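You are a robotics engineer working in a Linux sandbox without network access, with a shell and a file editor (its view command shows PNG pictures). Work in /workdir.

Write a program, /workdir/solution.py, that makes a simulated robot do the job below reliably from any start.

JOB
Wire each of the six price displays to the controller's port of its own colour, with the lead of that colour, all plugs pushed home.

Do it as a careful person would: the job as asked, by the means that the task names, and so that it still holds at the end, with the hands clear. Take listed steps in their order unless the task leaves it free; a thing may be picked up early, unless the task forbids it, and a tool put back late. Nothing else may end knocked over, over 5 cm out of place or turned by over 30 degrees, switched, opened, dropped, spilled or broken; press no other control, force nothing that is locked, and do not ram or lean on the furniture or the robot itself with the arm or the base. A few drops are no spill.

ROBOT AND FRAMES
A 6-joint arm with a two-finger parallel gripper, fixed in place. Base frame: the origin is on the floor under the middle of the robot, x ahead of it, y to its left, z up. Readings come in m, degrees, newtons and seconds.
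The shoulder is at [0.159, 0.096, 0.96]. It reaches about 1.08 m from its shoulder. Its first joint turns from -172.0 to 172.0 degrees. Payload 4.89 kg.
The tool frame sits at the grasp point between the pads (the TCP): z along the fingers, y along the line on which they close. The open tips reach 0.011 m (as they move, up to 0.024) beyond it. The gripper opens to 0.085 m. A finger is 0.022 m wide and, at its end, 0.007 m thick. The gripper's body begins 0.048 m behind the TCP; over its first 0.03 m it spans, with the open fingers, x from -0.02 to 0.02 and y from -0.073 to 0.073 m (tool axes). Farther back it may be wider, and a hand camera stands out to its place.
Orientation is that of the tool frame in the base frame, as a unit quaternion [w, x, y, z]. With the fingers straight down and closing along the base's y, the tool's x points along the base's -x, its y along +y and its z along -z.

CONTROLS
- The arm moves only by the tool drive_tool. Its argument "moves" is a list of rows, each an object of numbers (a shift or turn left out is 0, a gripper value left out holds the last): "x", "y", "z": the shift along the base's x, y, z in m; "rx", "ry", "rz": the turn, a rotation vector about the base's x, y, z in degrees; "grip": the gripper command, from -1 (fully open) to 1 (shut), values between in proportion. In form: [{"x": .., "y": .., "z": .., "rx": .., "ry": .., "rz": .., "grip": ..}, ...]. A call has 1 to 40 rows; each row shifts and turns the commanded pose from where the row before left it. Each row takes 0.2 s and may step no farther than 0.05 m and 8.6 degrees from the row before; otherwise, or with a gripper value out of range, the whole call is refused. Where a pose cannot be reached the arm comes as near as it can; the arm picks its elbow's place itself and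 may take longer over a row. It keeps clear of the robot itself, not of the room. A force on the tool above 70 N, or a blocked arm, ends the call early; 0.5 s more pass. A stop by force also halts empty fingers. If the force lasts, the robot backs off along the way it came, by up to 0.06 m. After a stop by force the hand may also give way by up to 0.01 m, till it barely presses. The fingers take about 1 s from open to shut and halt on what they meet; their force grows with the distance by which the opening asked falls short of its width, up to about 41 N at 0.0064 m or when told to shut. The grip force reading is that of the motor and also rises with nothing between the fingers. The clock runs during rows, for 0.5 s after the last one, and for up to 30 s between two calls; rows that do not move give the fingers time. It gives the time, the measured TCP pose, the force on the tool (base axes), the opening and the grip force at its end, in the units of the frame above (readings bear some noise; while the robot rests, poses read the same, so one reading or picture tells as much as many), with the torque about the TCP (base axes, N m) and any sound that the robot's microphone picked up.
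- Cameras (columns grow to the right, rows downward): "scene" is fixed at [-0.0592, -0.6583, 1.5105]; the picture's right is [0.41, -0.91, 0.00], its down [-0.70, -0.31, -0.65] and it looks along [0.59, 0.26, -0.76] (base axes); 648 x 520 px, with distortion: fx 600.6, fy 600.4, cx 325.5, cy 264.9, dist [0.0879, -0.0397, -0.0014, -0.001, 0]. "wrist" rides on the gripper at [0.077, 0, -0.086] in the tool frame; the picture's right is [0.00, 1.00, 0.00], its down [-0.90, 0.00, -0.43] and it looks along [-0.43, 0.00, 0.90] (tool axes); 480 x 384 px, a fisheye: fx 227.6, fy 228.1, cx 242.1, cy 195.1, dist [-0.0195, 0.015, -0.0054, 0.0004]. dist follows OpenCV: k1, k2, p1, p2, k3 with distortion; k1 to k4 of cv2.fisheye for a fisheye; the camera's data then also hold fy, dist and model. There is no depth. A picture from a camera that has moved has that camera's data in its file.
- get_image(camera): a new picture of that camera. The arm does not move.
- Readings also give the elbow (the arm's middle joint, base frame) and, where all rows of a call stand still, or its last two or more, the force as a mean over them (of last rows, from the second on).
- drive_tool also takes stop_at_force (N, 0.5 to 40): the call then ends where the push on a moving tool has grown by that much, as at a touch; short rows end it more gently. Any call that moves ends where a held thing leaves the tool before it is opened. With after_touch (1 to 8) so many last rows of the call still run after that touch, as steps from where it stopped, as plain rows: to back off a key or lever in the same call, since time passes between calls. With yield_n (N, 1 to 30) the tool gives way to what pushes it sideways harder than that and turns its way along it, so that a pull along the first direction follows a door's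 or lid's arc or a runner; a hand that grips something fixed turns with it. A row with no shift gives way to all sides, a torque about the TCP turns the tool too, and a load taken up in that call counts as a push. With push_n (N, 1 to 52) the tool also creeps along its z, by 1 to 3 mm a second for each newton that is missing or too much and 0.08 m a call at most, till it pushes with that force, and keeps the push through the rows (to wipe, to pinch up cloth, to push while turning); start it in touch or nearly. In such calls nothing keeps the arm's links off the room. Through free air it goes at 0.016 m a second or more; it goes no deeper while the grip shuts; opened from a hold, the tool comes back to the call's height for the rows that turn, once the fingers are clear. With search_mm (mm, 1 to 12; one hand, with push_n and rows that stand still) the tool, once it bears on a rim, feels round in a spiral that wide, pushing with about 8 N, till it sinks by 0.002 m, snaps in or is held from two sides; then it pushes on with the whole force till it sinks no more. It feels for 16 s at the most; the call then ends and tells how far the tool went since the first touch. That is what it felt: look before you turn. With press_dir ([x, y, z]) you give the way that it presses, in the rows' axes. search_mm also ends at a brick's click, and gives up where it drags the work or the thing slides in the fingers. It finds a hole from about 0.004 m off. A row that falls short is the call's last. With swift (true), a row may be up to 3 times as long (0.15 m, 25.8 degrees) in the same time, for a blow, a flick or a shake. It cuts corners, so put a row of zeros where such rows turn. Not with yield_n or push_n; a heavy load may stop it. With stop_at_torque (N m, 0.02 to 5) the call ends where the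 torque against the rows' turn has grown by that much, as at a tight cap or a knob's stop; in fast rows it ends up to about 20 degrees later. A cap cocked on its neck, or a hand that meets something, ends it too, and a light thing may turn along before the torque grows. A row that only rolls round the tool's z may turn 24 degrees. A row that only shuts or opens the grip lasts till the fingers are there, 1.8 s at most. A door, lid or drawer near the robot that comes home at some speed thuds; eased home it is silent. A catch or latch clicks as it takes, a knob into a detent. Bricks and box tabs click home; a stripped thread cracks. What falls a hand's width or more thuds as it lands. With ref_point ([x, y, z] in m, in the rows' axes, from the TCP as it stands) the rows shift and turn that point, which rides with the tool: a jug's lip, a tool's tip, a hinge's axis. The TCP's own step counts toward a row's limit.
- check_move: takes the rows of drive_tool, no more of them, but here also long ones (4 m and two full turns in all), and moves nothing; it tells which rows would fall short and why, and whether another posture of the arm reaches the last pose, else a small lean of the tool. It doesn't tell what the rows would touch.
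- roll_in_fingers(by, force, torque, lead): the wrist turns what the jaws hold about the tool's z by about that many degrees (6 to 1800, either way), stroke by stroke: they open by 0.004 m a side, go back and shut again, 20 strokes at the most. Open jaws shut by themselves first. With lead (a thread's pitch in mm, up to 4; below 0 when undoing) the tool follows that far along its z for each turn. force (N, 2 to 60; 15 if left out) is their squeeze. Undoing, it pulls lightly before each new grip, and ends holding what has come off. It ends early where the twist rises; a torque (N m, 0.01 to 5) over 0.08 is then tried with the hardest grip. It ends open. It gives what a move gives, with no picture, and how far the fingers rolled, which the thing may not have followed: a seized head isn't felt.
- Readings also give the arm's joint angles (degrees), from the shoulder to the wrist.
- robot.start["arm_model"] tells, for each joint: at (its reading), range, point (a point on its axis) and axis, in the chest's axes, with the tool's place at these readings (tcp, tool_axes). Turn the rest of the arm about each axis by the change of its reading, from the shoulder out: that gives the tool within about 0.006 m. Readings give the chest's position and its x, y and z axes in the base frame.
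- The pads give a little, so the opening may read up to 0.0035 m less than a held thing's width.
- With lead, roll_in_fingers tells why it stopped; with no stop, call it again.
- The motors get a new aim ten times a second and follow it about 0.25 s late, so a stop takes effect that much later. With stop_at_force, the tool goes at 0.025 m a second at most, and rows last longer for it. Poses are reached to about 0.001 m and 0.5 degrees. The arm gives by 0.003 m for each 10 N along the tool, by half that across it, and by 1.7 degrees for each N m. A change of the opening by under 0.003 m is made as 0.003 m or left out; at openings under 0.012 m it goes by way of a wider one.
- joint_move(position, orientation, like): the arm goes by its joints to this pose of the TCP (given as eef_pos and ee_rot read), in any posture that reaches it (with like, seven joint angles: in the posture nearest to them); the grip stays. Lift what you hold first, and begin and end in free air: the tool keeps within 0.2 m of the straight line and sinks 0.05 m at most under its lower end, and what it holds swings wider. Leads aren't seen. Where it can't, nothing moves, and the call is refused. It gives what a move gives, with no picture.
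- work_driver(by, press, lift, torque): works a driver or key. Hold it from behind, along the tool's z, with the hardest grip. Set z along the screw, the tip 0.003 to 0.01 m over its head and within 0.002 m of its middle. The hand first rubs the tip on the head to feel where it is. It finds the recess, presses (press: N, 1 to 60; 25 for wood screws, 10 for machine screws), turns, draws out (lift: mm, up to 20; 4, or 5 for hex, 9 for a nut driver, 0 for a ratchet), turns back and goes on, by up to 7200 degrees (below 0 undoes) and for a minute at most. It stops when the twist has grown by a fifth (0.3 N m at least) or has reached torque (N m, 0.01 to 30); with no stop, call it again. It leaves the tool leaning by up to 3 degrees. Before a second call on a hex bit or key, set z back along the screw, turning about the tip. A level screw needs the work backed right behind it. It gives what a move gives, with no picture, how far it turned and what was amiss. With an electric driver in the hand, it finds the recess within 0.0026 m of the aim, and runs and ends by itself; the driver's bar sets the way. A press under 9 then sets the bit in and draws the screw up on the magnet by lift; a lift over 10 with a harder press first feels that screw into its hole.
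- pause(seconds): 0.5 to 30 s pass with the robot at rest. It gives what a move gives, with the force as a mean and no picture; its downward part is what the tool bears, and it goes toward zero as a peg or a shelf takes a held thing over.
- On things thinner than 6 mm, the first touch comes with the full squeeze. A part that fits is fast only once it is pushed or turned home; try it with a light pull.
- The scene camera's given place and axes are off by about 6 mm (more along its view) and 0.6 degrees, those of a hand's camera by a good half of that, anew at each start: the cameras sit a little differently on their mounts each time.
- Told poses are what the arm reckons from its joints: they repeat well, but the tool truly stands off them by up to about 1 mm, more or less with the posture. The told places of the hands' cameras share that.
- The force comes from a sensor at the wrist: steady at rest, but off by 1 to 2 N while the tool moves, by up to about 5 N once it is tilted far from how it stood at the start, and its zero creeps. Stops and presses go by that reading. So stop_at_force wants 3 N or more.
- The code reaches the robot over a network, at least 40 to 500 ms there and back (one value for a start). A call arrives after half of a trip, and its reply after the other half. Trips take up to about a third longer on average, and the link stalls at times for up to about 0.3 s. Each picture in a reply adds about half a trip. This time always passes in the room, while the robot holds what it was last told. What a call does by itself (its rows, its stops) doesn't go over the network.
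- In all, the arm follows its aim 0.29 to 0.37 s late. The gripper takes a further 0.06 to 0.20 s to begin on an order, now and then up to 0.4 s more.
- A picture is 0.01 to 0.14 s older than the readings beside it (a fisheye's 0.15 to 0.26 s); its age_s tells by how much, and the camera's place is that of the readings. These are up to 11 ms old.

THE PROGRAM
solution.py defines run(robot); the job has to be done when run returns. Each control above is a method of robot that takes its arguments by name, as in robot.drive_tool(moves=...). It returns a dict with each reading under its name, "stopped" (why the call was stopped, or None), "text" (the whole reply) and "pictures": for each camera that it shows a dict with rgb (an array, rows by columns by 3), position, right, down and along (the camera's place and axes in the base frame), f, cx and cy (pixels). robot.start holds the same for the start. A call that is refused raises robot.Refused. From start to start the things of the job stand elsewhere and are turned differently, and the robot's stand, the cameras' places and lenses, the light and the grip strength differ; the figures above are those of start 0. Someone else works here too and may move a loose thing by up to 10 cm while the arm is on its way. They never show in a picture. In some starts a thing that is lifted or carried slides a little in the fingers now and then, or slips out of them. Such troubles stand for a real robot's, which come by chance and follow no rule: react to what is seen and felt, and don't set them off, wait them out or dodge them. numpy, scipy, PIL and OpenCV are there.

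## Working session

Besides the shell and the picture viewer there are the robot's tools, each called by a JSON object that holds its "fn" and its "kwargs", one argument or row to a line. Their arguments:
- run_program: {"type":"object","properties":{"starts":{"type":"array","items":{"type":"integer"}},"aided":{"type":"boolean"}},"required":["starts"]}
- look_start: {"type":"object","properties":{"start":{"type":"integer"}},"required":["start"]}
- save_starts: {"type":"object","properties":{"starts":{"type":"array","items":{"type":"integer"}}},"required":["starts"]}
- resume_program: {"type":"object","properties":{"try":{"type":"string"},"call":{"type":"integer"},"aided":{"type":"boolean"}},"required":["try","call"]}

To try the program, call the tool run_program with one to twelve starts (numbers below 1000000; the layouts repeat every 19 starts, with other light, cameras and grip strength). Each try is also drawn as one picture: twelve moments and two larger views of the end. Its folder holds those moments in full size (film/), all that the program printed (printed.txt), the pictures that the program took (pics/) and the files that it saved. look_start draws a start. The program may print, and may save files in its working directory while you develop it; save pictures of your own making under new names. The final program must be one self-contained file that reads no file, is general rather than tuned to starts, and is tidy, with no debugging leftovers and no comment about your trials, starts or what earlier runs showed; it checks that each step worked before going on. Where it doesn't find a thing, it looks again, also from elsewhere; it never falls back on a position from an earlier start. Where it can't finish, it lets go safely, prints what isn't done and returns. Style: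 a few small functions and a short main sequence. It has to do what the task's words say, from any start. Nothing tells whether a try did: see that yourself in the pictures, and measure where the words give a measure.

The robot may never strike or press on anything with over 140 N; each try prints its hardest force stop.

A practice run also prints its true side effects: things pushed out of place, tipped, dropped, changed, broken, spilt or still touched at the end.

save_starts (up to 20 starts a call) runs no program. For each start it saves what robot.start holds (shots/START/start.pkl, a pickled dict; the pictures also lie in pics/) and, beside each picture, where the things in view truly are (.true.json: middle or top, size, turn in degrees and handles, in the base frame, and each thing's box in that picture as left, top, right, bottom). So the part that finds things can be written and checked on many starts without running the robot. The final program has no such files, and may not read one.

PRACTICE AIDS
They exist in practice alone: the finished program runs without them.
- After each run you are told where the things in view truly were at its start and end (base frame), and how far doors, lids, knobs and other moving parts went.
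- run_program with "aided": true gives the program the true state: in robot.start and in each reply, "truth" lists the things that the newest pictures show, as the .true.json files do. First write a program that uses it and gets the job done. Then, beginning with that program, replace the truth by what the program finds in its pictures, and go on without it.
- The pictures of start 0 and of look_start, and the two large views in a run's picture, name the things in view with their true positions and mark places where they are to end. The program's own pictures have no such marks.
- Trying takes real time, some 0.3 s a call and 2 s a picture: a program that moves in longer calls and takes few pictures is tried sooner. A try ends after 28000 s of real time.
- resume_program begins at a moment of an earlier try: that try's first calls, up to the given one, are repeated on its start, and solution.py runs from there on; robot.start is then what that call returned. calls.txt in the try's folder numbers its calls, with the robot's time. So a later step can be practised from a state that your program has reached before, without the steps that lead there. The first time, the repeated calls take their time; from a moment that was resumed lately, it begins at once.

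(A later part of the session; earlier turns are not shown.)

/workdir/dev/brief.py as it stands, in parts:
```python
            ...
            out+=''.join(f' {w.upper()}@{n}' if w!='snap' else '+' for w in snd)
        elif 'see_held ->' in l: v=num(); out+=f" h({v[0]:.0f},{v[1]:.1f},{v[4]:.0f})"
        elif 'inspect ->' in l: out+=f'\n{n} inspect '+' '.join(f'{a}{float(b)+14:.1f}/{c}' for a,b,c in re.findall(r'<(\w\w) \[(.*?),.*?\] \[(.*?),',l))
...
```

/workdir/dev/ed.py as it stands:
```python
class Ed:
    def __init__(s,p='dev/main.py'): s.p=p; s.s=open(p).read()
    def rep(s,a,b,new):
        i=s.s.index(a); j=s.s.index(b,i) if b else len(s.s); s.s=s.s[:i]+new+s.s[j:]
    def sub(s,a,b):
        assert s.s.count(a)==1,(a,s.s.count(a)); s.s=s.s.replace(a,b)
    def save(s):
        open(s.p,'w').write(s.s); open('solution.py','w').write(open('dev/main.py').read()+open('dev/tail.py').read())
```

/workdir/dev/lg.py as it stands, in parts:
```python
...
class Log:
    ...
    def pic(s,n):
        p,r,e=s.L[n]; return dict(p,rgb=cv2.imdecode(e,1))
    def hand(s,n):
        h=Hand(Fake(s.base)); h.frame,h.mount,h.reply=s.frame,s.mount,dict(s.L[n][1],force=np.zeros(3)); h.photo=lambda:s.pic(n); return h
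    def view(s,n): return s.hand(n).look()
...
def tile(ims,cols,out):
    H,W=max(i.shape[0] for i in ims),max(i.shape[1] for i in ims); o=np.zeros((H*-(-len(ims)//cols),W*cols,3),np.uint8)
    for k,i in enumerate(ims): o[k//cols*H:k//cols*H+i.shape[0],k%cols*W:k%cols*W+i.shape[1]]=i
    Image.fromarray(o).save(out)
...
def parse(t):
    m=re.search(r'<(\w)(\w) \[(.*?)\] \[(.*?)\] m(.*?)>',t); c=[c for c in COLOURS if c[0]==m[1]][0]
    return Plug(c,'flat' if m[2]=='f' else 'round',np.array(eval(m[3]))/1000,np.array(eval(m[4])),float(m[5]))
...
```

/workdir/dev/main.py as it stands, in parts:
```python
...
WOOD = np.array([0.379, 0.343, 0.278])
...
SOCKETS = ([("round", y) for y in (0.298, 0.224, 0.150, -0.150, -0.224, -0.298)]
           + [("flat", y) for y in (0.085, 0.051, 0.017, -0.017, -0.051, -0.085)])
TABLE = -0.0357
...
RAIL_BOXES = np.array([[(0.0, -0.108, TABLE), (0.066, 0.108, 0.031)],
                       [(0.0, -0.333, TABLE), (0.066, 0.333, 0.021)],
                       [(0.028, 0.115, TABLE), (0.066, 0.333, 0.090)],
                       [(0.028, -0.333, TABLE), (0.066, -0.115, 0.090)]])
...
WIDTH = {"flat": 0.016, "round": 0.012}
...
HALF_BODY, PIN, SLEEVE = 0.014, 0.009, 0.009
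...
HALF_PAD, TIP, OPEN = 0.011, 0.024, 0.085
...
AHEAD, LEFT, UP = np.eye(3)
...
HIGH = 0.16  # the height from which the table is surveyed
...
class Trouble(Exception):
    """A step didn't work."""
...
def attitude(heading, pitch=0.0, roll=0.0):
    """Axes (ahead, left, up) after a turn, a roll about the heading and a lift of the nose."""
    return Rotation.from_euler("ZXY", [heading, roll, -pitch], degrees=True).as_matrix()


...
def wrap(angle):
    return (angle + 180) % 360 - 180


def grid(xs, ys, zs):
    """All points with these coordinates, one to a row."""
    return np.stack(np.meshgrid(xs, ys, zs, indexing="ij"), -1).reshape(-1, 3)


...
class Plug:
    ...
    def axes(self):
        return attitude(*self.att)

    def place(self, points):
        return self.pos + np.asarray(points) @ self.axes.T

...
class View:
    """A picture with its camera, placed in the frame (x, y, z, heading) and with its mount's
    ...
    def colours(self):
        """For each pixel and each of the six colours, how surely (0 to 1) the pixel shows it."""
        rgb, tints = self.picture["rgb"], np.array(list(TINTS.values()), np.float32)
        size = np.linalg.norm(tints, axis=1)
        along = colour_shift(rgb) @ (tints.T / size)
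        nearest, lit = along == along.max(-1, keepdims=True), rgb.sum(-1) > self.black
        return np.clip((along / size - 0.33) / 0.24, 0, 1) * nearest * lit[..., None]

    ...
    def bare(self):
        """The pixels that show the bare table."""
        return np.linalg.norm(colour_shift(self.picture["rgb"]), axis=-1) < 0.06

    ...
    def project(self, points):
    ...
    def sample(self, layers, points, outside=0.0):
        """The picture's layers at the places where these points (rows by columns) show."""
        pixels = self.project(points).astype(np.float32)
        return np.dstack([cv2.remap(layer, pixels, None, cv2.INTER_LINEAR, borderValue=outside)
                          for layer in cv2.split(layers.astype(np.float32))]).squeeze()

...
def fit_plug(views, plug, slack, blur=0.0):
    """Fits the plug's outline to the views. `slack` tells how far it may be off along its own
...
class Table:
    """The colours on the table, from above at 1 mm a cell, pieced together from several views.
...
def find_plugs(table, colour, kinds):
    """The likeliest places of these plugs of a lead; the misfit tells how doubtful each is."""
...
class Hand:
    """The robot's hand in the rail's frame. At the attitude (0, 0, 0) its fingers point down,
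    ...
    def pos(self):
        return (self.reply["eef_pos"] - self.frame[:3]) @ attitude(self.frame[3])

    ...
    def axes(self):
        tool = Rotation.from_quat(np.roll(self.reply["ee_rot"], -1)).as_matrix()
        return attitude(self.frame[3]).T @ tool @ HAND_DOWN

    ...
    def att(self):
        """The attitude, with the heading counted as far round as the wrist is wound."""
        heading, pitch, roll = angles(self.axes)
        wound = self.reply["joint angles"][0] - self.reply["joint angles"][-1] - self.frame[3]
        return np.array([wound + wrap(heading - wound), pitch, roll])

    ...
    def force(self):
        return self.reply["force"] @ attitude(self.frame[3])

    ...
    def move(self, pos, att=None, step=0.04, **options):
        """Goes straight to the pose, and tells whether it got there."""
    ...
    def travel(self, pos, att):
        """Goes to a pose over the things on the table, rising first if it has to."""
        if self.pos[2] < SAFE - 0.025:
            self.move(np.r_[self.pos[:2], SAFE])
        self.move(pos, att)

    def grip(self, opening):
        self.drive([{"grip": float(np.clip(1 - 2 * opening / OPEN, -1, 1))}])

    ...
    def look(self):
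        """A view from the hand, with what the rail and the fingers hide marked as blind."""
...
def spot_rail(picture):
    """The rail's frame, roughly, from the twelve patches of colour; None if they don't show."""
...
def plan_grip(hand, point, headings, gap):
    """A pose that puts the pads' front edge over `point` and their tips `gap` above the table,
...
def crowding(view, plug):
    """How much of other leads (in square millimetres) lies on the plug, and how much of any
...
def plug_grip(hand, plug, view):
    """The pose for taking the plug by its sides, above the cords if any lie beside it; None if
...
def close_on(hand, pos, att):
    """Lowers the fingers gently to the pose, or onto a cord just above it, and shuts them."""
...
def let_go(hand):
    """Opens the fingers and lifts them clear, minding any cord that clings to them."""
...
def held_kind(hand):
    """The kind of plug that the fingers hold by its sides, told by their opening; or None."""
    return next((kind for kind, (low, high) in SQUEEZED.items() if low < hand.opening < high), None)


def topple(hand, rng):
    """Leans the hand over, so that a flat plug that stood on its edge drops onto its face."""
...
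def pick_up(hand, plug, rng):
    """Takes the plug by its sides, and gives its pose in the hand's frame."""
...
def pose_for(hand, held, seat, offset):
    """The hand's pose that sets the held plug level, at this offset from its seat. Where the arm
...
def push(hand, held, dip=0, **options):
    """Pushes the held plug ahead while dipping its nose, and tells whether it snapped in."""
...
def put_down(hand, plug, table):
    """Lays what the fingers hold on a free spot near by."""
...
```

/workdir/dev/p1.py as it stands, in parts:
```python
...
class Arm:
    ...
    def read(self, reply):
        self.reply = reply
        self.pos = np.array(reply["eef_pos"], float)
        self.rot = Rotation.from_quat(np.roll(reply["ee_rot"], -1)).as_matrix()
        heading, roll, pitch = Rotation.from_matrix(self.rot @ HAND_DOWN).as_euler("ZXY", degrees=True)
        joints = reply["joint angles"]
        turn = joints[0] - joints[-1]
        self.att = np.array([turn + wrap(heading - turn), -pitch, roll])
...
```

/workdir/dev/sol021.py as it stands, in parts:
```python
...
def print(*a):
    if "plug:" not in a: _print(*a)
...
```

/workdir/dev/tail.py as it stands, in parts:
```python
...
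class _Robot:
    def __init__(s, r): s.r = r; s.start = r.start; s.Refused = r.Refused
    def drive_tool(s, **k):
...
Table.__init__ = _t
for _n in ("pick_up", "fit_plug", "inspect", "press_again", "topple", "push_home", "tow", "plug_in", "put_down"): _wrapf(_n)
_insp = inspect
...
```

View /workdir/v/a.png

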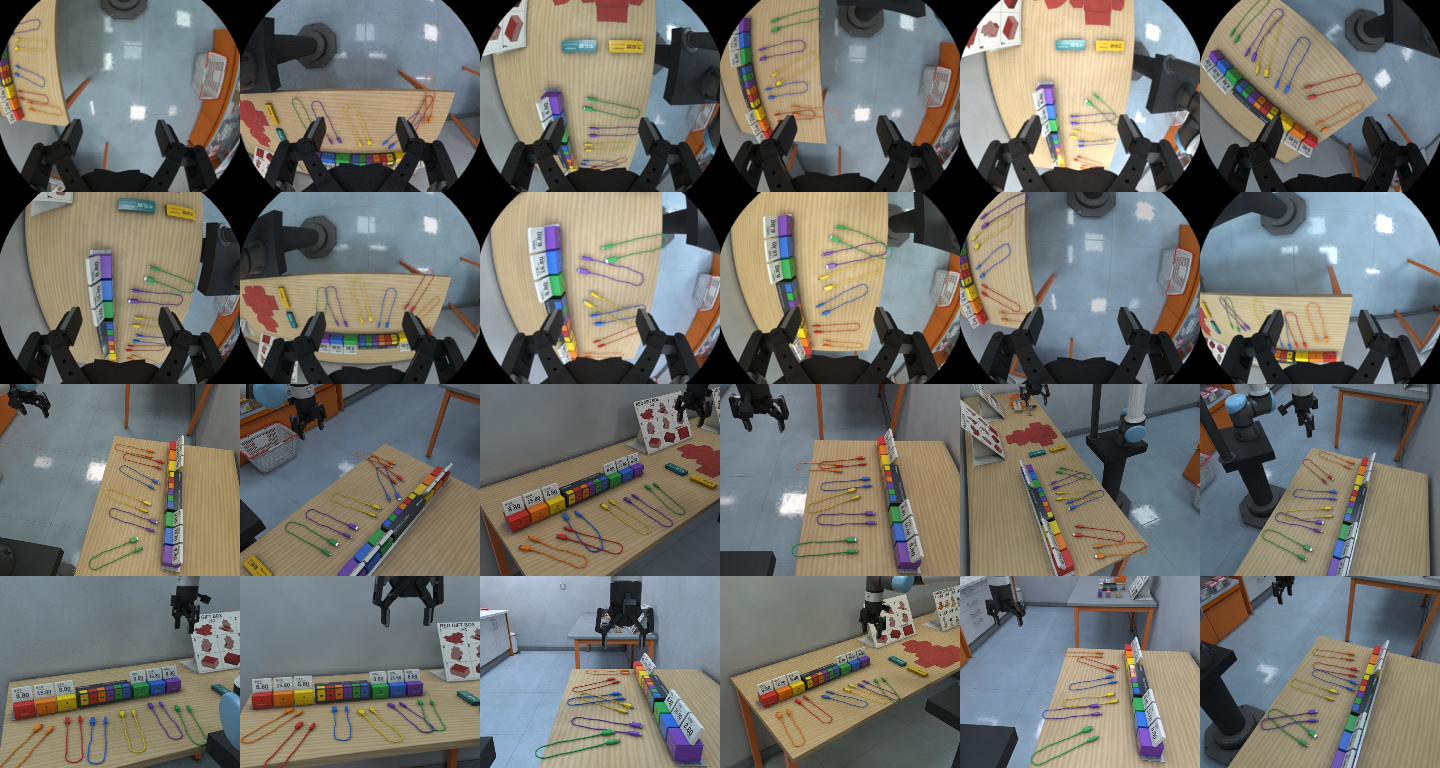

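```bash
cd /workdir && cat > dev/cast.py <<'E'
import sys; sys.path.insert(0,'dev')
from lg import *
import json,os
KS=list(range(19))+[34]+list(range(100,159))
def things(k): 
    T={}
    for cam in('wrist','scene'):
        for t in json.load(open(f'shots/{k}/pics/000_{cam}.true.json'))['things']: T[t['name']]=t
    return T
def load(k): return pickle.load(open(f'shots/{k}/start.pkl','rb'))
def true_wood(k,cam):
    p=load(k)['pictures'][cam]; v=View(p); T=things(k)
    P=np.array([t['centre'] for n,t in T.items() if 'plug' in n]); rng=np.random.default_rng(0)
    pts=(P[:,None]+rng.uniform(-.03,.03,(len(P),200,3))*[1,1,0]).reshape(-1,3); uv=np.rint(v.project(pts)).astype(int)
    ok=(uv>=0).all(1)&(uv<p['rgb'].shape[1::-1]).all(1); c=p['rgb'][uv[ok,1],uv[ok,0]].astype(float)+3; c=c[c.sum(1)>180]
    if len(c)<100: return np.full(4,np.nan)
    return np.r_[np.median(c/c.sum(1,keepdims=True),0),np.median(c.sum(1))]
if __name__=='__main__':
    for cam in('wrist','scene'):
        W=np.array([true_wood(k,cam) for k in KS]); d=np.linalg.norm(W[:,:3]-WOOD,axis=1)
        print(cam,'mean',np.nanmean(W,0),'min',np.nanmin(W,0),'max',np.nanmax(W,0),'nan',np.isnan(d).sum())
        print(' dist pct',np.nanpercentile(d,[50,75,90,95,100]))
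        for i in np.argsort(-np.nan_to_num(d))[:6]: print('  ',KS[i],W[i])
        pickle.dump(W,open(f'dev/wood_{cam}.pkl','wb'))
E
python3 dev/cast.py; python3 - <<'E'
import sys; sys.path.insert(0,'dev')
from lg import *
import glob
for d in sorted(glob.glob('runs/021_*')):
    g=Log(d); R=[]
    for n in sorted(g.L)[10::6]:
        v=g.hand(n); v=View(g.pic(n),g.frame,g.mount); P=grid(np.arange(-.25,-.05,.005),v.pos[1]+np.arange(-.06,.06,.005),[TABLE]); c=v.sample(v.picture['rgb'],P[None])+3; c=c[c.sum(1)>150]
        if len(c)>300: R.append(np.r_[np.median(c/c.sum(1,keepdims=True),0),np.median(c.sum(1))])
    R=np.array(R); print(d[5:],R.mean(0),R.std(0))
E
```

```text
wrist mean [  0.381   0.343   0.275 464.557] min [  0.36    0.333   0.242 348.   ] max [  0.424   0.35    0.298 604.   ] nan 0
 dist pct [0.011 0.017 0.021 0.026 0.059]
   34 [  0.424   0.333   0.242 479.5  ]
   144 [  0.41    0.336   0.253 454.   ]
   119 [  0.407   0.341   0.25  482.   ]
   139 [  0.362   0.339   0.298 562.   ]
   100 [  0.395   0.347   0.257 439.   ]
   145 [  0.393   0.347   0.259 491.   ]
scene mean [  0.383   0.344   0.272 394.582] min [  0.36    0.338   0.247 326.   ] max [  0.412   0.352   0.293 501.   ] nan 0
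 dist pct [0.012 0.021 0.028 0.032 0.045]
   119 [  0.412   0.34    0.247 433.   ]
   124 [  0.412   0.34    0.248 371.   ]
   121 [  0.406   0.343   0.251 339.   ]
   4 [  0.404   0.34    0.256 367.   ]
   145 [  0.397   0.349   0.253 394.   ]
   152 [  0.4     0.345   0.254 340.   ]
021_start13 [  0.381   0.343   0.275 456.616] [ 0.004  0.001  0.004 21.779]
021_start14 [  0.379   0.341   0.279 442.954] [ 0.003  0.     0.003 28.771]
021_start16 [  0.369   0.339   0.292 516.287] [ 0.002  0.001  0.001 19.065]
021_start17 [  0.391   0.339   0.27  417.975] [ 0.004  0.001  0.003 26.856]
021_start18 [  0.377   0.339   0.284 551.919] [ 0.003  0.     0.003 36.386]
021_start19 [  0.374   0.344   0.282 449.067] [ 0.003  0.001  0.002 22.4  ]
021_start34 [  0.422   0.334   0.243 451.425] [ 0.003  0.001  0.002 31.11 ]
021_start4 [  0.386   0.342   0.272 474.746] [ 0.004  0.001  0.003 27.707]
021_start5 [  0.38    0.346   0.274 390.39 ] [ 0.005  0.001  0.003 21.413]
021_start6 [  0.381   0.348   0.271 507.404] [ 0.003  0.001  0.002 26.518]
```

```bash
cd /workdir && python3 - <<'E'
import sys; sys.path.insert(0,'dev')
from ed import Ed
e=Ed()
e.rep('def colour_shift(rgb):','class View:','''def shares(rgb):
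    return rgb / rgb.sum(-1, keepdims=True)


def table_colour(rgb):
    """The table's colour in this light: the warmest that is both common and somewhat like it."""
    sample = shares(rgb[rgb.sum(-1) > 180])
    sample = sample[np.linalg.norm(sample - WOOD, axis=1) < 0.09]
    if len(sample) < 100:
        return WOOD
    wood = sample[np.argsort(sample[:, 0] - sample[:, 2])[int(0.8 * len(sample))]]
    for _ in range(3):
        wood = np.median(sample[np.linalg.norm(sample - wood, axis=1) < 0.03], 0)
    return wood


def colour_shift(rgb):
    """For each pixel, how its shares of red, green and blue differ from the table's, once the
    picture's colour cast is taken out."""
    smooth = cv2.GaussianBlur(rgb.astype(np.float32), (0, 0), 0.7) + 3
    gains = WOOD / table_colour(smooth[::4, ::4])
    return (shares(smooth * gains) - WOOD).astype(np.float32)


''')
e.save()
E
cat > dev/t9.py <<'E'
import sys; sys.path.insert(0,'dev')
from cast import *
import glob
from multiprocessing import Pool
FR={}
for d in sorted(glob.glob('runs/01[47]_*')+glob.glob('runs/021_*')): FR[int(d.split('start')[1])%19]=pickle.load(open(d+'/log.pkl','rb'))[0]
def one(k):
    s=load(k); e=[]
    for cam in('wrist','scene'):
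        rgb=cv2.GaussianBlur(s['pictures'][cam]['rgb'].astype(np.float32),(0,0),.7)+3
        e.append(np.linalg.norm(table_colour(rgb[::4,::4])-true_wood(k,cam)[:3]))
    f=spot_rail(s['pictures']['scene'])
    return k,e,None if f is None else f-FR[k%19]
with Pool(4) as p: R=p.map(one,KS)
print('wood err max',np.max([r[1] for r in R],0),[(r[0],np.round(r[1],3)) for r in R if max(r[1])>.012])
print('none',[r[0] for r in R if r[2] is None])
D=np.array([r[2] for r in R if r[2] is not None]); D[:,3]=wrap(D[:,3]); print(np.abs(D).max(0),D.std(0)); print([(r[0],r[2]) for r in R if r[2] is not None and np.abs(r[2][:3]).max()>.025])
E
nproc; time python3 dev/t9.py
```

```text
2
wood err max [0.044 0.007] [(147, array([0.044, 0.001]))]
none []
[0.029 0.024 0.029 1.819] [0.009 0.008 0.011 0.747]
[(7, array([ 0.029, -0.002, -0.015, -1.185])), (8, array([ 0.007, -0.015, -0.029,  0.241])), (130, array([ 0.014,  0.007, -0.027,  1.819]))]
real	0m9.407s
user	0m16.839s
sys	0m0.829s
```

```bash
cd /workdir && sed -i 's/int(0.8 \* len(sample))/int(0.9 * len(sample))/' dev/main.py && python3 dev/t9.py && cat > dev/t10.py <<'E'
import sys; sys.path.insert(0,'dev')
from lg import *
import glob
for d in sorted(glob.glob('runs/021_*')):
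    g=Log(d); N=sorted(g.L); W=np.array([table_colour((cv2.GaussianBlur(g.pic(n)['rgb'].astype(np.float32),(0,0),.7)+3)[::4,::4]) for n in N])
    e=np.linalg.norm(W-np.median(W,0),axis=1); print(d[5:],np.median(W,0),f'{e.max():.3f}',N[e.argmax()],end=' | ')
g=Log('021_34'); N=sorted(g.L)
PAL=np.array([(255,0,0),(255,140,0),(255,255,0),(0,200,0),(0,80,255),(190,0,255)])
ims=[]
for n in (24,33,399):
    v=g.view(n); ims.append((v.colours@PAL).clip(0,255).astype(np.uint8)+(v.bare[...,None]*40*(v.colours.sum(-1,keepdims=True)==0)).astype(np.uint8))
for d,n in (('021_4',0),('021_16',1),('021_5',2)):
    g=Log(d); v=g.view(sorted(g.L)[10+n]); ims.append((v.colours@PAL).clip(0,255).astype(np.uint8)+(v.bare[...,None]*40*(v.colours.sum(-1,keepdims=True)==0)).astype(np.uint8))
tile(ims,3,'v/a.png')
E
python3 dev/t10.py
```

```text
wood err max [0.043 0.007] [(8, array([0.043, 0.003])), (150, array([0.028, 0.004]))]
none []
[0.029 0.024 0.029 1.819] [0.009 0.008 0.011 0.747]
[(7, array([ 0.029, -0.002, -0.015, -1.185])), (8, array([ 0.007, -0.015, -0.029,  0.241])), (130, array([ 0.014,  0.007, -0.027,  1.819]))]
021_start13 [0.383 0.344 0.273] 0.005 179 | 021_start14 [0.38  0.341 0.278] 0.004 593 | 021_start16 [0.371 0.34  0.29 ] 0.005 8 | 021_start17 [0.393 0.339 0.268] 0.005 8 | 021_start18 [0.378 0.339 0.283] 0.004 287 | 021_start19 [0.375 0.345 0.28 ] 0.005 255 | 021_start34 [0.424 0.335 0.241] 0.005 2348 | 021_start4 [0.387 0.343 0.27 ] 0.006 1063 | 021_start5 [0.381 0.346 0.273] 0.050 214 | 021_start6 [0.383 0.348 0.269] 0.007 596 | 
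```

View /workdir/v/a.png

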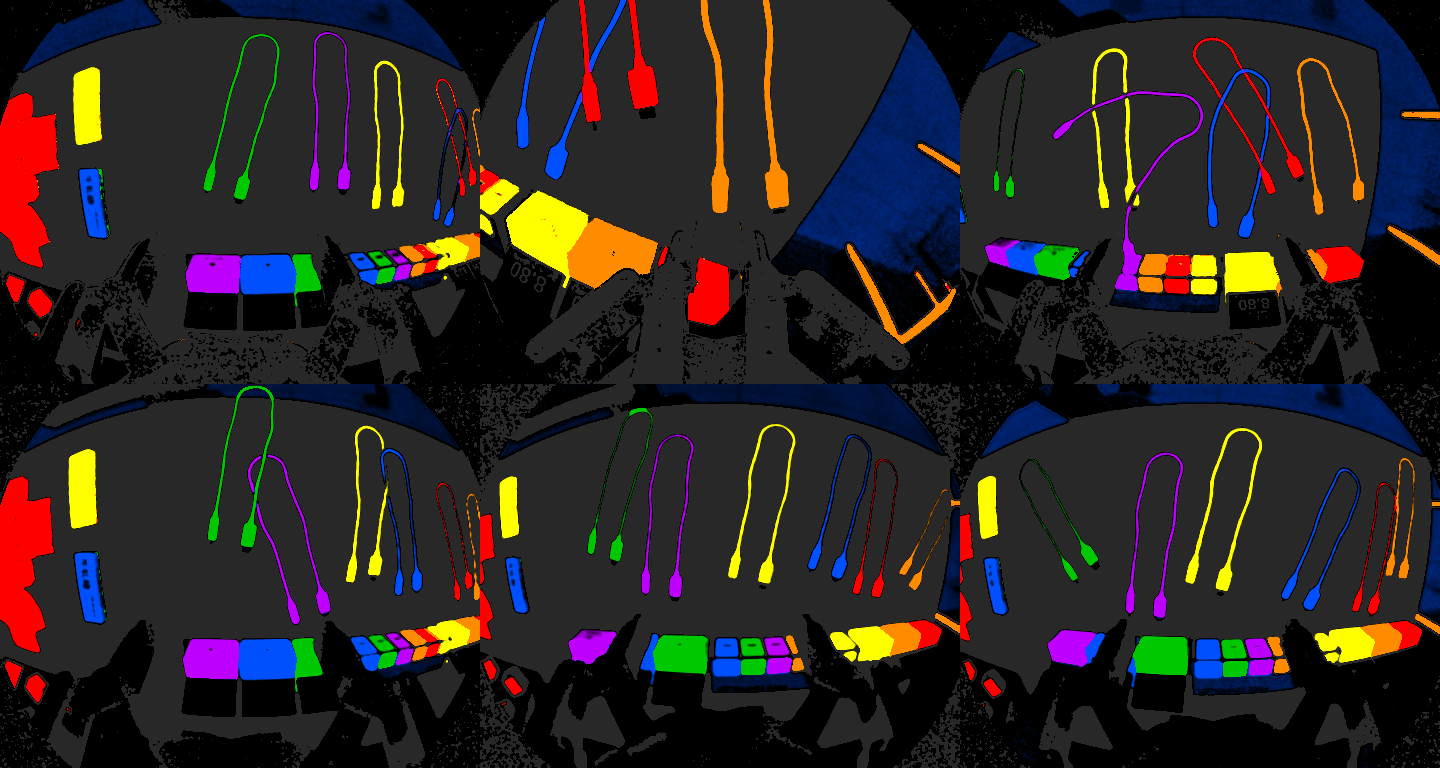

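```bash
cd /workdir && python3 - <<'E'
import sys; sys.path.insert(0,'dev')
from cast import *
def hist(rgb):
    rgb=(cv2.GaussianBlur(rgb.astype(np.float32),(0,0),.7)+3)[::4,::4]
    s=shares(rgb[rgb.sum(-1)>180]); s=s[np.linalg.norm(s-WOOD,axis=1)<.09]
    return np.histogram(s[:,0]-s[:,2],np.arange(-.03,.24,.015))[0]
print(hist(Log('021_5').pic(214)['rgb']))
for k in (8,150,147): print(k,hist(load(k)['pictures']['wrist']['rgb']),true_wood(k,'wrist'))
for k in (119,124,121,110): print(k,hist(load(k)['pictures']['scene']['rgb']),true_wood(k,'scene'))
E
```

```text
[  57  118  130   48   40   51   70  388 2862 3127  390   11   13   10    6    3    0    0]
8 [ 816  353   72   76   71  106  360 2395 1925  112   48   27   20   13   13    7    2    0] [  0.37    0.343   0.285 444.   ]
150 [108 190 132  43  42  38  58 489 799 155  43  37  26  33  33  32   3   1] [  0.381   0.341   0.278 460.   ]
147 [ 27  57  34  32  29  52 681 175  50  39  31  20  46  19  11  11   7   0] [  0.364   0.35    0.285 441.   ]
119 [3804 3002  600  744  910  148   90   91   95   95  110  525 3792 2984  210   40   25    1] [  0.412   0.34    0.247 433.   ]
124 [ 717  714 1265 1216 2015 1971  202   78   85   97  140  307 3068 3743  475   54   33    2] [  0.412   0.34    0.248 371.   ]
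121 [ 185  545  792 1586 1874  832  149   73   92  116  214 2451 4201  960   57   52   18    4] [  0.406   0.343   0.251 339.   ]
110 [1818 2549 1364  171  128   78  118  153  242 3052 3823  312   74   50   34   25   13    0] [  0.391   0.342   0.267 332.   ]
```

```bash
cd /workdir && python3 - <<'E'
import sys; sys.path.insert(0,'dev')
from ed import Ed
e=Ed()
e.rep('    wood = sample[np.argsort(','def colour_shift','''    warmth = np.rint((sample[:, 0] - sample[:, 2]) / 0.015)
    steps, counts = np.unique(warmth, return_counts=True)
    wood = np.median(sample[warmth == steps[counts > 0.25 * counts.max()].max()], 0)
    return np.median(sample[np.linalg.norm(sample - wood, axis=1) < 0.035], 0)


''')
e.save()
E
python3 dev/t9.py; python3 dev/t10.py; cat dev/ms.py; python3 dev/ms.py 021_4:436,509,551,605,745,794,1119,1167,1279
```

```text
wood err max [0.011 0.007] []
none []
[0.029 0.024 0.029 1.827] [0.009 0.008 0.011 0.741]
[(7, array([ 0.029, -0.001, -0.015, -1.233])), (8, array([ 0.007, -0.015, -0.029,  0.241])), (130, array([ 0.015,  0.008, -0.026,  1.827]))]
021_start13 [0.383 0.344 0.273] 0.005 179 | 021_start14 [0.38  0.341 0.278] 0.004 593 | 021_start16 [0.371 0.34  0.29 ] 0.005 8 | 021_start17 [0.393 0.339 0.268] 0.005 8 | 021_start18 [0.378 0.339 0.283] 0.004 287 | 021_start19 [0.375 0.345 0.28 ] 0.005 255 | 021_start34 [0.424 0.335 0.241] 0.005 2348 | 021_start4 [0.387 0.343 0.27 ] 0.006 1063 | 021_start5 [0.381 0.346 0.273] 0.005 499 | 021_start6 [0.383 0.348 0.269] 0.008 596 | # mosaics of chosen surveys: ms.py 014_0:532,601 ...
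import sys; sys.path.insert(0,'dev')
from lg import *
ims=[]
for a in sys.argv[1:]:
    d,ns=a.split(':'); g=Log(d); N=sorted(g.L)
    for n in map(int,ns.split(',')): ims.append(label(g.mosaic([m for m in N if m<=n][-4:],.0016,(-.33,.02),(-.37,.37)),f'{d} {n}'))
tile(ims,3,'v/a.png')
```

View /workdir/v/a.png

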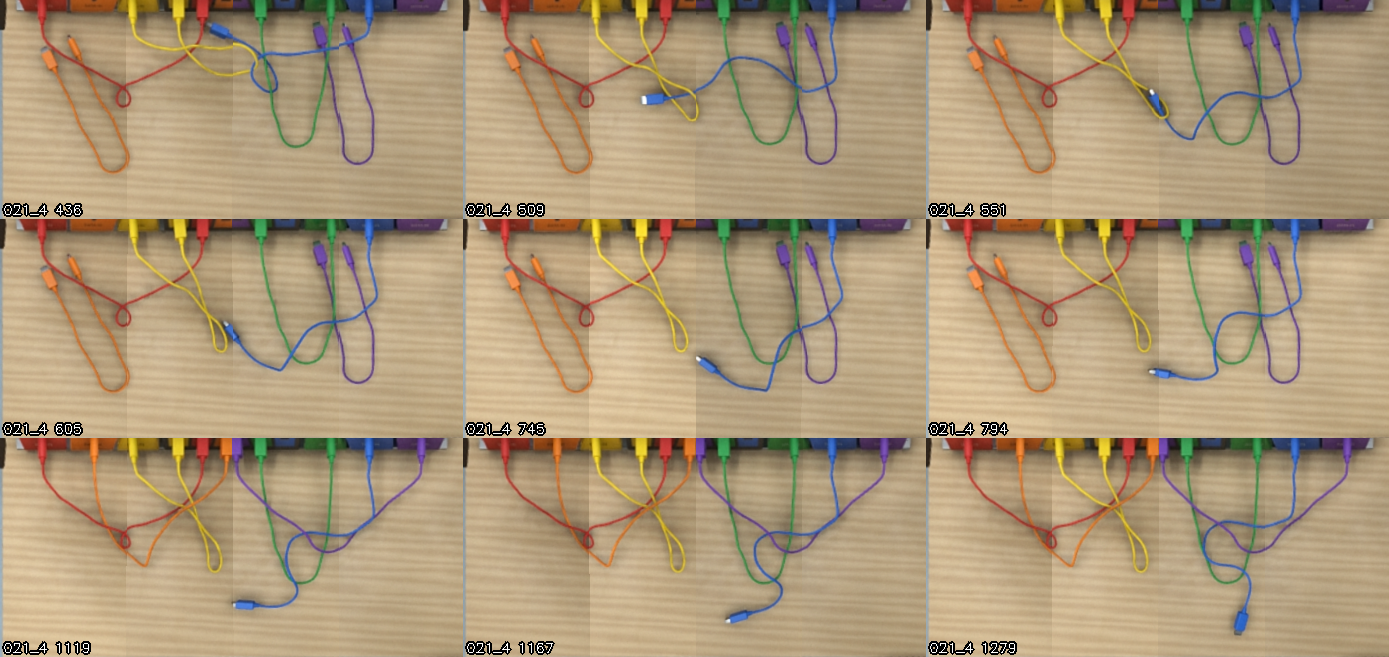

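```bash
cd /workdir && awk -F'|' '$1>=745 && $1<=770' runs/021_start4/log.txt | cut -c1-150 | grep -v crowding; python3 - <<'E'
import sys; sys.path.insert(0,'dev')
from ed import Ed
e=Ed()
e.sub('''def plug_templates():''','''def fit_lying(views, plug, slack):
    """Fits a plug on the table, where a flat one that stands on its edge looks like a round one."""
    fit = fit_plug(views, plug, slack)
    if plug.kind == "flat" and fit.misfit > 0.15:
        on_edge = fit_plug(views, replace(plug, kind="round"), slack)
        if on_edge.misfit + 0.1 < fit.misfit:
            return replace(on_edge, kind="flat", misfit=on_edge.misfit + 0.1)
    return fit


def plug_templates():''')
e.sub('''        fits = [fit_plug([view], Plug(colour, kind, table.cells[cell] + 0.0007 * UP,
                                      np.array([heading, 0, 0]), view=view),
                         (0.005, 0.005, 0, 15, 0, 0)) for kind in kinds]''','''        pos, att = table.cells[cell] + 0.0007 * UP, np.array([heading, 0, 0])
        fits = [fit_lying([view], Plug(colour, kind, pos, att, view=view),
                          (0.005, 0.005, 0, 15, 0, 0)) for kind in kinds]''')
e.sub("plug = fit_plug([plug.view, view], plug, (0.003","plug = fit_lying([plug.view, view], plug, (0.003")
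e.sub('''        """Boxes round the rail's parts and the plugs that are wired."""
        size = np.array([(-HALF_BODY - SLEEVE, -0.009, -0.007), (HALF_BODY, 0.009, 0.007)])
        return np.array([*RAIL_BOXES, *(seat.pos + size for seat in self.wired.values())])''','''        """Boxes round the rail's parts, the wired plugs and the first stretch of their cords."""
        return np.array([*RAIL_BOXES, *(seat.pos + box for seat in self.wired.values()
                                        for box in PLUG_BOXES)])''')
e.sub('''CORD_LENGTH, CORD_STEP = 0.38, 0.005
''','''PLUG_BOXES = np.array([[(-0.023, -0.009, -0.007), (0.014, 0.009, 0.007)],
                       [(-0.038, -0.002, -0.004), (-0.023, 0.002, 0.002)]])
CORD_LENGTH, CORD_STEP = 0.38, 0.005
''')
e.save()
E
cat > dev/t11.py <<'E'
import sys; sys.path.insert(0,'dev')
from lg import *
g=Log('021_4'); N=sorted(g.L)
for n in (605,745,794,1167,1279):
    ns=[m for m in N if m<=n][-4:]; T=Table([g.view(m) for m in ns]); p=find_plugs(T,'blue',['flat'])[0]
    nx=min(m for m in N if m>n); q=fit_lying([p.view,g.view(nx)],p,(.003,.003,0,6,0,0))
    print(n,p.pos,p.att,round(p.misfit,2),q.pos,round(q.misfit,2),crowding(g.view(nx),q))
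E
python3 dev/t11.py; python3 dev/t7.py 021_4:608,748,797,1170,1282,1321
```

```text
745|1254 survey -> 4
745|1254 next_plug -> <bf [-212.9, -22.1, -30.0] [53.3, 0.0, 0.0] m0.24>
748|1261 fit_plug -> <bf [-211.9, -20.5, -30.0] [55.5, 0.0, 0.0] m0.30>
751|1267    ease ok [-214.2, -23.3, 4.8] lim4.0 0.4 0.4
753|1270    drive  [-213.3, -23.1, -10.1] (55.1 4.8 0.3) F (0.5 0.3 1.1) open 10.9  
756|1274    ease ok [-213.6, -23.5, 9.4] lim4.0 0.9 0.5 0.6
760|1280    ease ok [-199.3, -32.8, 3.2] lim4.0 0.4 0.9 1.5 1.8
765|1288    ease ok [-213.4, -23.0, 29.6] lim4.0 1.6 1.0 0.5 0.5
765|1288 topple -> None
765|1288 pick_up TROUBLE it stood on its edge
769|1295    ease ok [-219.2, -25.7, 69.8] lim4.0 0.6 0.8
605 [-0.161 -0.001 -0.03 ] [39.276  0.     0.   ] 0.18 [-0.16   0.001 -0.03 ] 0.2 (np.float32(0.16326928), np.float32(114.42169))
745 [-0.213 -0.022 -0.03 ] [54.927  0.     0.   ] 0.17 [-0.211 -0.021 -0.03 ] 0.18 (np.float32(0.0), np.float32(0.0))
794 [-0.226 -0.006 -0.03 ] [82.372  0.     0.   ] 0.16 [-0.225 -0.005 -0.03 ] 0.17 (np.float32(0.0), np.float32(0.0))
1167 [-0.265 -0.071 -0.03 ] [108.708   0.      0.   ] 0.17 [-0.264 -0.069 -0.03 ] 0.19 (np.float32(0.0), np.float32(0.0))
1279 [-0.272 -0.133 -0.03 ] [163.995   0.      0.   ] 0.04 [-0.272 -0.133 -0.03 ] 0.05 (np.float32(0.0), np.float32(0.0))
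```

View /workdir/v/a.png

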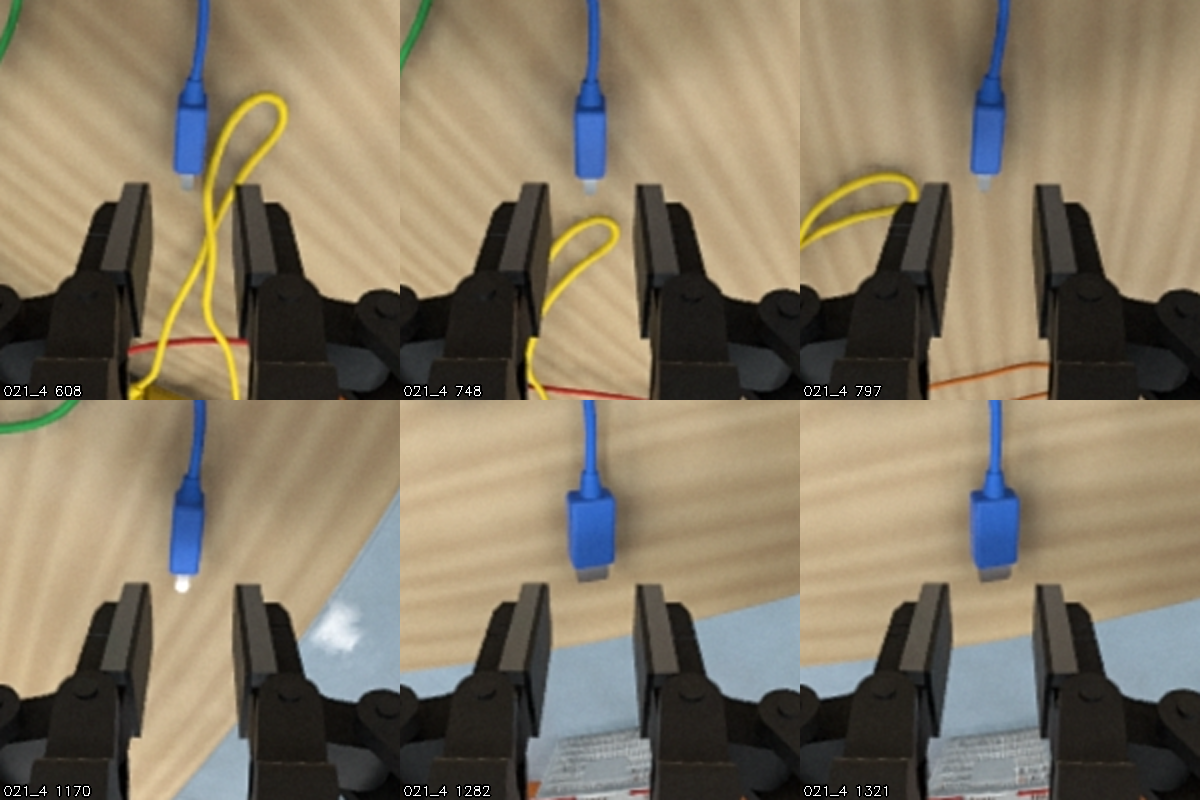

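```bash
cd /workdir && cat > dev/exp_top.py <<'E'
import sys,pickle
f,m=pickle.load(open('runs/021_start4/log.pkl','rb'))[:2]
rolls=sys.argv[1]; lift=sys.argv[2]
open('solution.py','w').write(open('dev/main.py').read()+f'''
def run(robot):
    robot.start.setdefault("arm_model", {{"point":[np.array([0.159,0,0])]}})
    hand=Hand(robot); hand.frame,hand.mount=np.array({f.tolist()}),np.array({m.tolist()}); hand.idle_force=hand.force.copy(); hand.pull_limit=5
    for roll in {rolls}:
        up=hand.pos,hand.att
        tip=hand.pos-TIP*hand.axes[:,2]; att=hand.att+(0,0,roll)
        hand.move(hand.pos+.025*UP)
        hand.move(tip+.025*UP+TIP*attitude(*att)[:,2],att)
        hand.move(tip+{lift}*UP+TIP*attitude(*att)[:,2],step=.004,stop_at_force=3.5)
        print(roll,'tip z',(hand.pos-TIP*hand.axes[:,2])[2]-TABLE,hand.reply["stopped"])
        hand.grip(0.02)
        hand.move(hand.pos+hand.axes[:,2]*.03); hand.move(up[0]+.05*UP,up[1]); hand.grip(0.026)
        v=hand.look(); T=Table([v]); p=find_plugs(T,"blue",["flat"])[0]
        close_on(hand,*plan_grip(hand,p.place((HALF_BODY-.004,0,0)),p.att[:1],.0006)); print('opening',hand.opening,p.att[0])
        if hand.opening>.015: break
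''')
E
python3 - <<'E'
import pickle; s=pickle.load(open('/workdir/shots/4/start.pkl','rb')); print(s['arm_model']['point'][0], s['chest position'])
E
python3 dev/exp_top.py "(45,-45,55,-55)" 0.008
```

```text
[0.06, 0.0, 0.0] [-0.0001, -0.0001, 0.96]
```

{"fn": "resume_program", "kwargs": {
  "try": "021_start4",
  "call": 753
}}

```text
start 4: the program ran to its end; ended at 1362 s after 52 calls; force stops 0; side effects: pd blue lead flat is still touched; picture: runs/025_start4/film.png
truly, at the start (base frame, m): red lead middle [0.587, -0.396, 0.742]; red flat plug middle [0.666, -0.487, 0.745], turned -149.0 degrees; red round plug middle [0.629, -0.51, 0.746], turned -149.0 degrees; orange lead middle [0.683, -0.397, 0.742]; orange flat plug middle [0.756, -0.493, 0.745], turned -153.0 degrees; orange round plug middle [0.717, -0.513, 0.746], turned -153.0 degrees; yellow lead middle [0.386, -0.349, 0.743]; yellow flat plug middle [0.399, -0.463, 0.745], turned 176.0 degrees; yellow round plug middle [0.359, -0.473, 0.746], turned 176.0 degrees; green lead middle [0.215, -0.305, 0.743]; green flat plug middle [0.216, -0.427, 0.746], turned 170.0 degrees; green round plug middle [0.173, -0.419, 0.746], turned 171.0 degrees; blue lead middle [0.444, -0.374, 0.743]; blue flat plug middle [0.492, -0.486, 0.745], turned -165.0 degrees; blue round plug middle [0.452, -0.492, 0.746], turned -172.0 degrees; purple lead middle [0.261, -0.411, 0.742]
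truly, at the end (base frame, m): red lead middle [0.639, -0.476, 0.757]; red flat plug middle [0.516, -0.556, 0.776], turned 180.0 degrees; red round plug middle [0.763, -0.557, 0.776], turned -180.0 degrees; orange lead middle [0.683, -0.397, 0.742]; orange flat plug middle [0.756, -0.493, 0.745], turned -153.0 degrees; orange round plug middle [0.717, -0.513, 0.746], turned -153.0 degrees; yellow lead middle [0.53, -0.46, 0.759]; yellow flat plug middle [0.55, -0.557, 0.776], turned -180.0 degrees; yellow round plug middle [0.614, -0.556, 0.776], turned -177.0 degrees; green lead middle [0.354, -0.441, 0.756]; green flat plug middle [0.414, -0.556, 0.776], turned -180.0 degrees; green round plug middle [0.314, -0.557, 0.776], turned -178.0 degrees; blue lead middle [0.331, -0.423, 0.768]; blue flat plug middle [0.465, -0.341, 0.748], turned -66.0 degrees; blue round plug middle [0.241, -0.557, 0.776], turned 0.0 degrees; purple lead middle [0.273, -0.416, 0.742]
45 tip z 0.009313005292113114 None
opening 0.0113 57.05315797660611
-45 tip z 0.009391255499836167 None
opening 0.0113 63.13043895612271
55 tip z 0.011036723338939826 stopped in row 6: the force on the tool changed by as much as was asked; the commanded pose now lies on the row's line, as far along as the tool got
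opening 0.0109 90.45899366720192
-55 tip z 0.01085188400892454 stopped in row 6: the force on the tool changed by as much as was asked; the commanded pose now lies on the row's line, as far along as the tool got
opening 0.0109 90.07478929769916
```

```bash
cd /workdir && python3 - <<'E'
import sys; sys.path.insert(0,'dev')
from ed import Ed
e=Ed()
e.rep('def pick_up(hand','def see_held','''def pick_up(hand, plug, table, rng):
    """Takes the plug by its sides, and gives its pose in the hand's frame."""
    pos, att = plug_grip(hand, plug, plug.view)
    hand.grip(WIDTH[plug.kind] + 0.007)
    hand.travel(pos + 0.05 * UP, att)
    view = hand.look()
    propped = crowding(view, plug)[1] > 10
    plug = fit_lying([plug.view, view], plug, (0.003, 0.003, 0.001 * propped, 6, 3 * propped, 0))
    grip = plug_grip(hand, plug, view)
    if grip is None:
        raise Trouble("from close by it doesn't lie free")
    close_on(hand, *grip)
    kind, on_edge = held_kind(hand), ON_EDGE[0] < hand.opening < ON_EDGE[1]
    if kind and (plug.colour, kind) not in hand.wired:
        return replace(plug, kind=kind, pos=(plug.pos - hand.pos) @ hand.axes * [1, 0, 1],
                       att=np.array([0, plug.att[1] - hand.att[1], 0]))
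    if on_edge and (plug.colour, "round") in hand.wired:
        untwist(hand, plug, table)
    elif on_edge and (plug.colour, "flat") not in hand.wired:
        topple(hand, rng)
    raise Trouble("the fingers don't hold it by its sides")


''')
e.sub("held = pick_up(hand, plug, rng)","held = pick_up(hand, plug, table, rng)")
e.sub('''HALF_BODY, PIN, SLEEVE =''','''ON_EDGE = (0.01, 0.0127)  # the opening that holds a flat one by its faces
HALF_BODY, PIN, SLEEVE =''')
e.rep('def press_again(hand','def attempt','''def take_seated(hand, plug):
    """Takes hold of a plug in its socket, and gives its pose in the hand's frame."""
    seat = hand.wired[plug.name]
    held = replace(seat, pos=np.array([0.002, 0, -0.016]), att=np.array([0, -5, 0]))
    pos, att = pose_for(hand, held, seat, (min(plug.pos[0] - seat.pos[0], 0), 0, 0))
    hand.grip(WIDTH[plug.kind] + 0.009)
    hand.travel(pos + (-0.03, 0, HIGH - 0.03), att)
    close_on(hand, pos, att)
    if held_kind(hand) != plug.kind:
        raise Trouble("the fingers don't hold it by its sides")
    return held


def press_again(hand, plug):
    push(hand, take_seated(hand, plug))


def untwist(hand, plug, table):
    """Unplugs the round twin of a flat plug that its twisted cord keeps on edge."""
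    let_go(hand)
    take_seated(hand, hand.wired[plug.colour, "round"])
    hand.move(hand.pos - 0.02 * AHEAD, step=0.004)
    del hand.wired[plug.colour, "round"]
    put_down(hand, plug, table)


''')
e.save()
E
cat > dev/resume.py <<'E'
# resume.py 021_4 CALL [maxtries]: solution.py that goes on from that call
import sys,pickle,re; sys.path.insert(0,'dev')
from lg import *
g=Log(sys.argv[1]); n=int(sys.argv[2]); W=set()
for l in g.lines:
    if not l or int(l.split('|')[0])>n: break
    if 'see_held ->' in l: last=re.search(r'<(\w\w)',l)[1]
    if 'push_home -> True' in l: W.add(last)
    if ' WIRED' in l: W=set(l.split()[2:])
src=open('dev/main.py').read()+f'''
MOST_TRIES={sys.argv[3] if len(sys.argv)>3 else 80}
def measure_rail(hand):
    hand.frame,hand.mount=np.array({g.frame.tolist()}),np.array({g.mount.tolist()}); hand.idle_force=hand.force.copy()
    order="red orange yellow green blue purple yellow red orange purple green blue".split()
    seats={{(c,k):Plug(c,k,np.array([-HALF_BODY,y,0]),np.zeros(3)) for c,(k,y) in zip(order,SOCKETS)}}
    hand.wired={{n:s for n,s in seats.items() if n[0][0]+n[1][0] in {sorted(W)}}}
    return seats
'''
tail=open('dev/tail.py').read().replace('s.r = r; s.start = r.start;',f's.r = r; s.start = dict(r.start, arm_model={{"point":[np.array({(g.base-np.array([0,0,.96])).tolist()})]}});')
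open('solution.py','w').write(src+tail); print(W)
E
sed -i 's/"put_down"): _wrapf/"put_down", "untwist"): _wrapf/' dev/tail.py; python3 dev/resume.py 021_4 745 8
```

```text
{'gf', 'rf', 'rr', 'gr', 'yf', 'br', 'yr'}
```

{"fn": "resume_program", "kwargs": {
  "try": "021_start4",
  "call": 745
}}

```text
start 4: the program ran to its end; ended at 1924 s after 390 calls; force stops 0; side effects: none; picture: runs/026_start4/film.png
truly, at the start (base frame, m): red lead middle [0.587, -0.396, 0.742]; red flat plug middle [0.666, -0.487, 0.745], turned -149.0 degrees; red round plug middle [0.629, -0.51, 0.746], turned -149.0 degrees; orange lead middle [0.683, -0.397, 0.742]; orange flat plug middle [0.756, -0.493, 0.745], turned -153.0 degrees; orange round plug middle [0.717, -0.513, 0.746], turned -153.0 degrees; yellow lead middle [0.386, -0.349, 0.743]; yellow flat plug middle [0.399, -0.463, 0.745], turned 176.0 degrees; yellow round plug middle [0.359, -0.473, 0.746], turned 176.0 degrees; green lead middle [0.215, -0.305, 0.743]; green flat plug middle [0.216, -0.427, 0.746], turned 170.0 degrees; green round plug middle [0.173, -0.419, 0.746], turned 171.0 degrees; blue lead middle [0.444, -0.374, 0.743]; blue flat plug middle [0.492, -0.486, 0.745], turned -165.0 degrees; blue round plug middle [0.452, -0.492, 0.746], turned -172.0 degrees; purple lead middle [0.261, -0.411, 0.742]
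truly, at the end (base frame, m): red lead middle [0.639, -0.476, 0.757]; red flat plug middle [0.516, -0.556, 0.776], turned 180.0 degrees; red round plug middle [0.763, -0.557, 0.776], turned -180.0 degrees; orange lead middle [0.683, -0.397, 0.742]; orange flat plug middle [0.756, -0.493, 0.745], turned -153.0 degrees; orange round plug middle [0.717, -0.513, 0.746], turned -153.0 degrees; yellow lead middle [0.53, -0.46, 0.759]; yellow flat plug middle [0.55, -0.557, 0.776], turned -180.0 degrees; yellow round plug middle [0.614, -0.556, 0.776], turned -177.0 degrees; green lead middle [0.358, -0.441, 0.755]; green flat plug middle [0.414, -0.556, 0.776], turned -180.0 degrees; green round plug middle [0.314, -0.557, 0.776], turned -178.0 degrees; blue lead middle [0.284, -0.452, 0.761]; blue flat plug middle [0.38, -0.556, 0.776], turned -180.0 degrees; blue round plug middle [0.241, -0.557, 0.776], turned -180.0 degrees; purple lead middle [0.244, -0.433, 0.752]
Not done: the orange flat plug isn't home in its socket
Not done: the orange round plug isn't home in its socket
Not done: the purple flat plug isn't home in its socket
```

```bash
cd /workdir && d=$(ls -d runs/*_start4 | tail -1); echo $d; python3 dev/brief.py $(basename $d | cut -c1-3)_4 -a | cut -c1-170
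```

```text
runs/026_start4
== 026_start4 
9 bf(-213,-21,55) m.17 g11.3 g11.3 POP@35 !t hold it by its sides
64 inspect  n=6
72 bf(-214,-21,54) m.17 g10.9 !t hold it by its sides
107 bf(-222,-17,86) m.14 TOW(-229,-61)>(-240,-120) g2.3
143 bf(-241,-74,80) m.16 g11.3 !it has slipped
191 bf(-124,-236,2) m.03 g16 h(1,0.5,-6) S+ P
243 br(-72,-296,-56) m.03 g11.7 h(2,0.2,-5) S+ P
289 pr(-39,-186,20) m.03 g11.7 !s badly in the fingers stop
333 pr(-135,-298,-39) m.04 g11.7 h(2,-0.0,-5) S+ P
381 inspect  n=9
end 390|1923
```

```bash
cd /workdir && awk 'length>100 {print NR": "$0}' dev/main.py; python3 - <<'E'
import ast,re
s=open('dev/main.py').read(); t=ast.parse(s)
names=[n.name for n in ast.walk(t) if isinstance(n,(ast.FunctionDef,ast.ClassDef))]+[x.id for n in t.body if isinstance(n,ast.Assign) for x in ast.walk(n.targets[0]) if isinstance(x,ast.Name)]+[a.asname or a.name for n in t.body if isinstance(n,(ast.Import,ast.ImportFrom)) for a in n.names]
print('unused',[n for n in names if len(re.findall(r'\b'+n+r'\b',s))<2])
for f in ast.walk(t):
    if isinstance(f,ast.FunctionDef):
        used={x.id for x in ast.walk(f) if isinstance(x,ast.Name) and isinstance(x.ctx,ast.Load)}
        un=[a.arg for a in f.args.args if a.arg not in used]+[x.id for x in ast.walk(f) if isinstance(x,ast.Name) and isinstance(x.ctx,ast.Store) and x.id not in used and x.id!='_']
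        if un: print(f.name,un)
        if f.end_lineno-f.lineno>24: print('long',f.name,f.end_lineno-f.lineno)
E
```

```text
277:     colours, blind = view.colours[pixels[:, 1], pixels[:, 0]], view.blind[pixels[:, 1], pixels[:, 0]]
327:     """Weights that pick out a plug with its cord, from above at 1 mm a pixel, for every 10 degrees."""
357:                      * ((self.source == k) & ~self.blind)[..., None] for k, view in enumerate(views))
431:         options.append([replace(fit, misfit=fit.misfit + doubt, cord=likeliest.cord) for fit in fits])
432:         pairs = linear_sum_assignment([[np.tanh(3 * fit.misfit) for fit in fits] for fits in options])
464:     return np.concatenate([grid(x * edge[::3], y * edge, [z]) for x, y, z in zip(long, wide, heights)]
666:     in_sight = -180 < row < 25 and np.hypot(column, row) < 215 or abs(column) < 55 > abs(row + 20) / 2.5
671:     rim = (abs(across) > 0.0068) | (abs(up) > 0.003) if kind == "flat" else np.hypot(across, up) > 0.0032
711:             seats[COLOURS[k], kind] = Plug(COLOURS[k], kind, np.array([-HALF_BODY, y, 0]), np.zeros(3))
811:     near = cv2.polylines(np.zeros(table.SIZE, np.uint8), [line[::-1].T.astype(np.int32)], False, 1, 24)
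996:     hand.drive([row] * 4, push_n=22, press_dir=turn[:, 0].tolist(), ref_point=pin.tolist(), **options)
unused ['run']
long fit_plug 31
```

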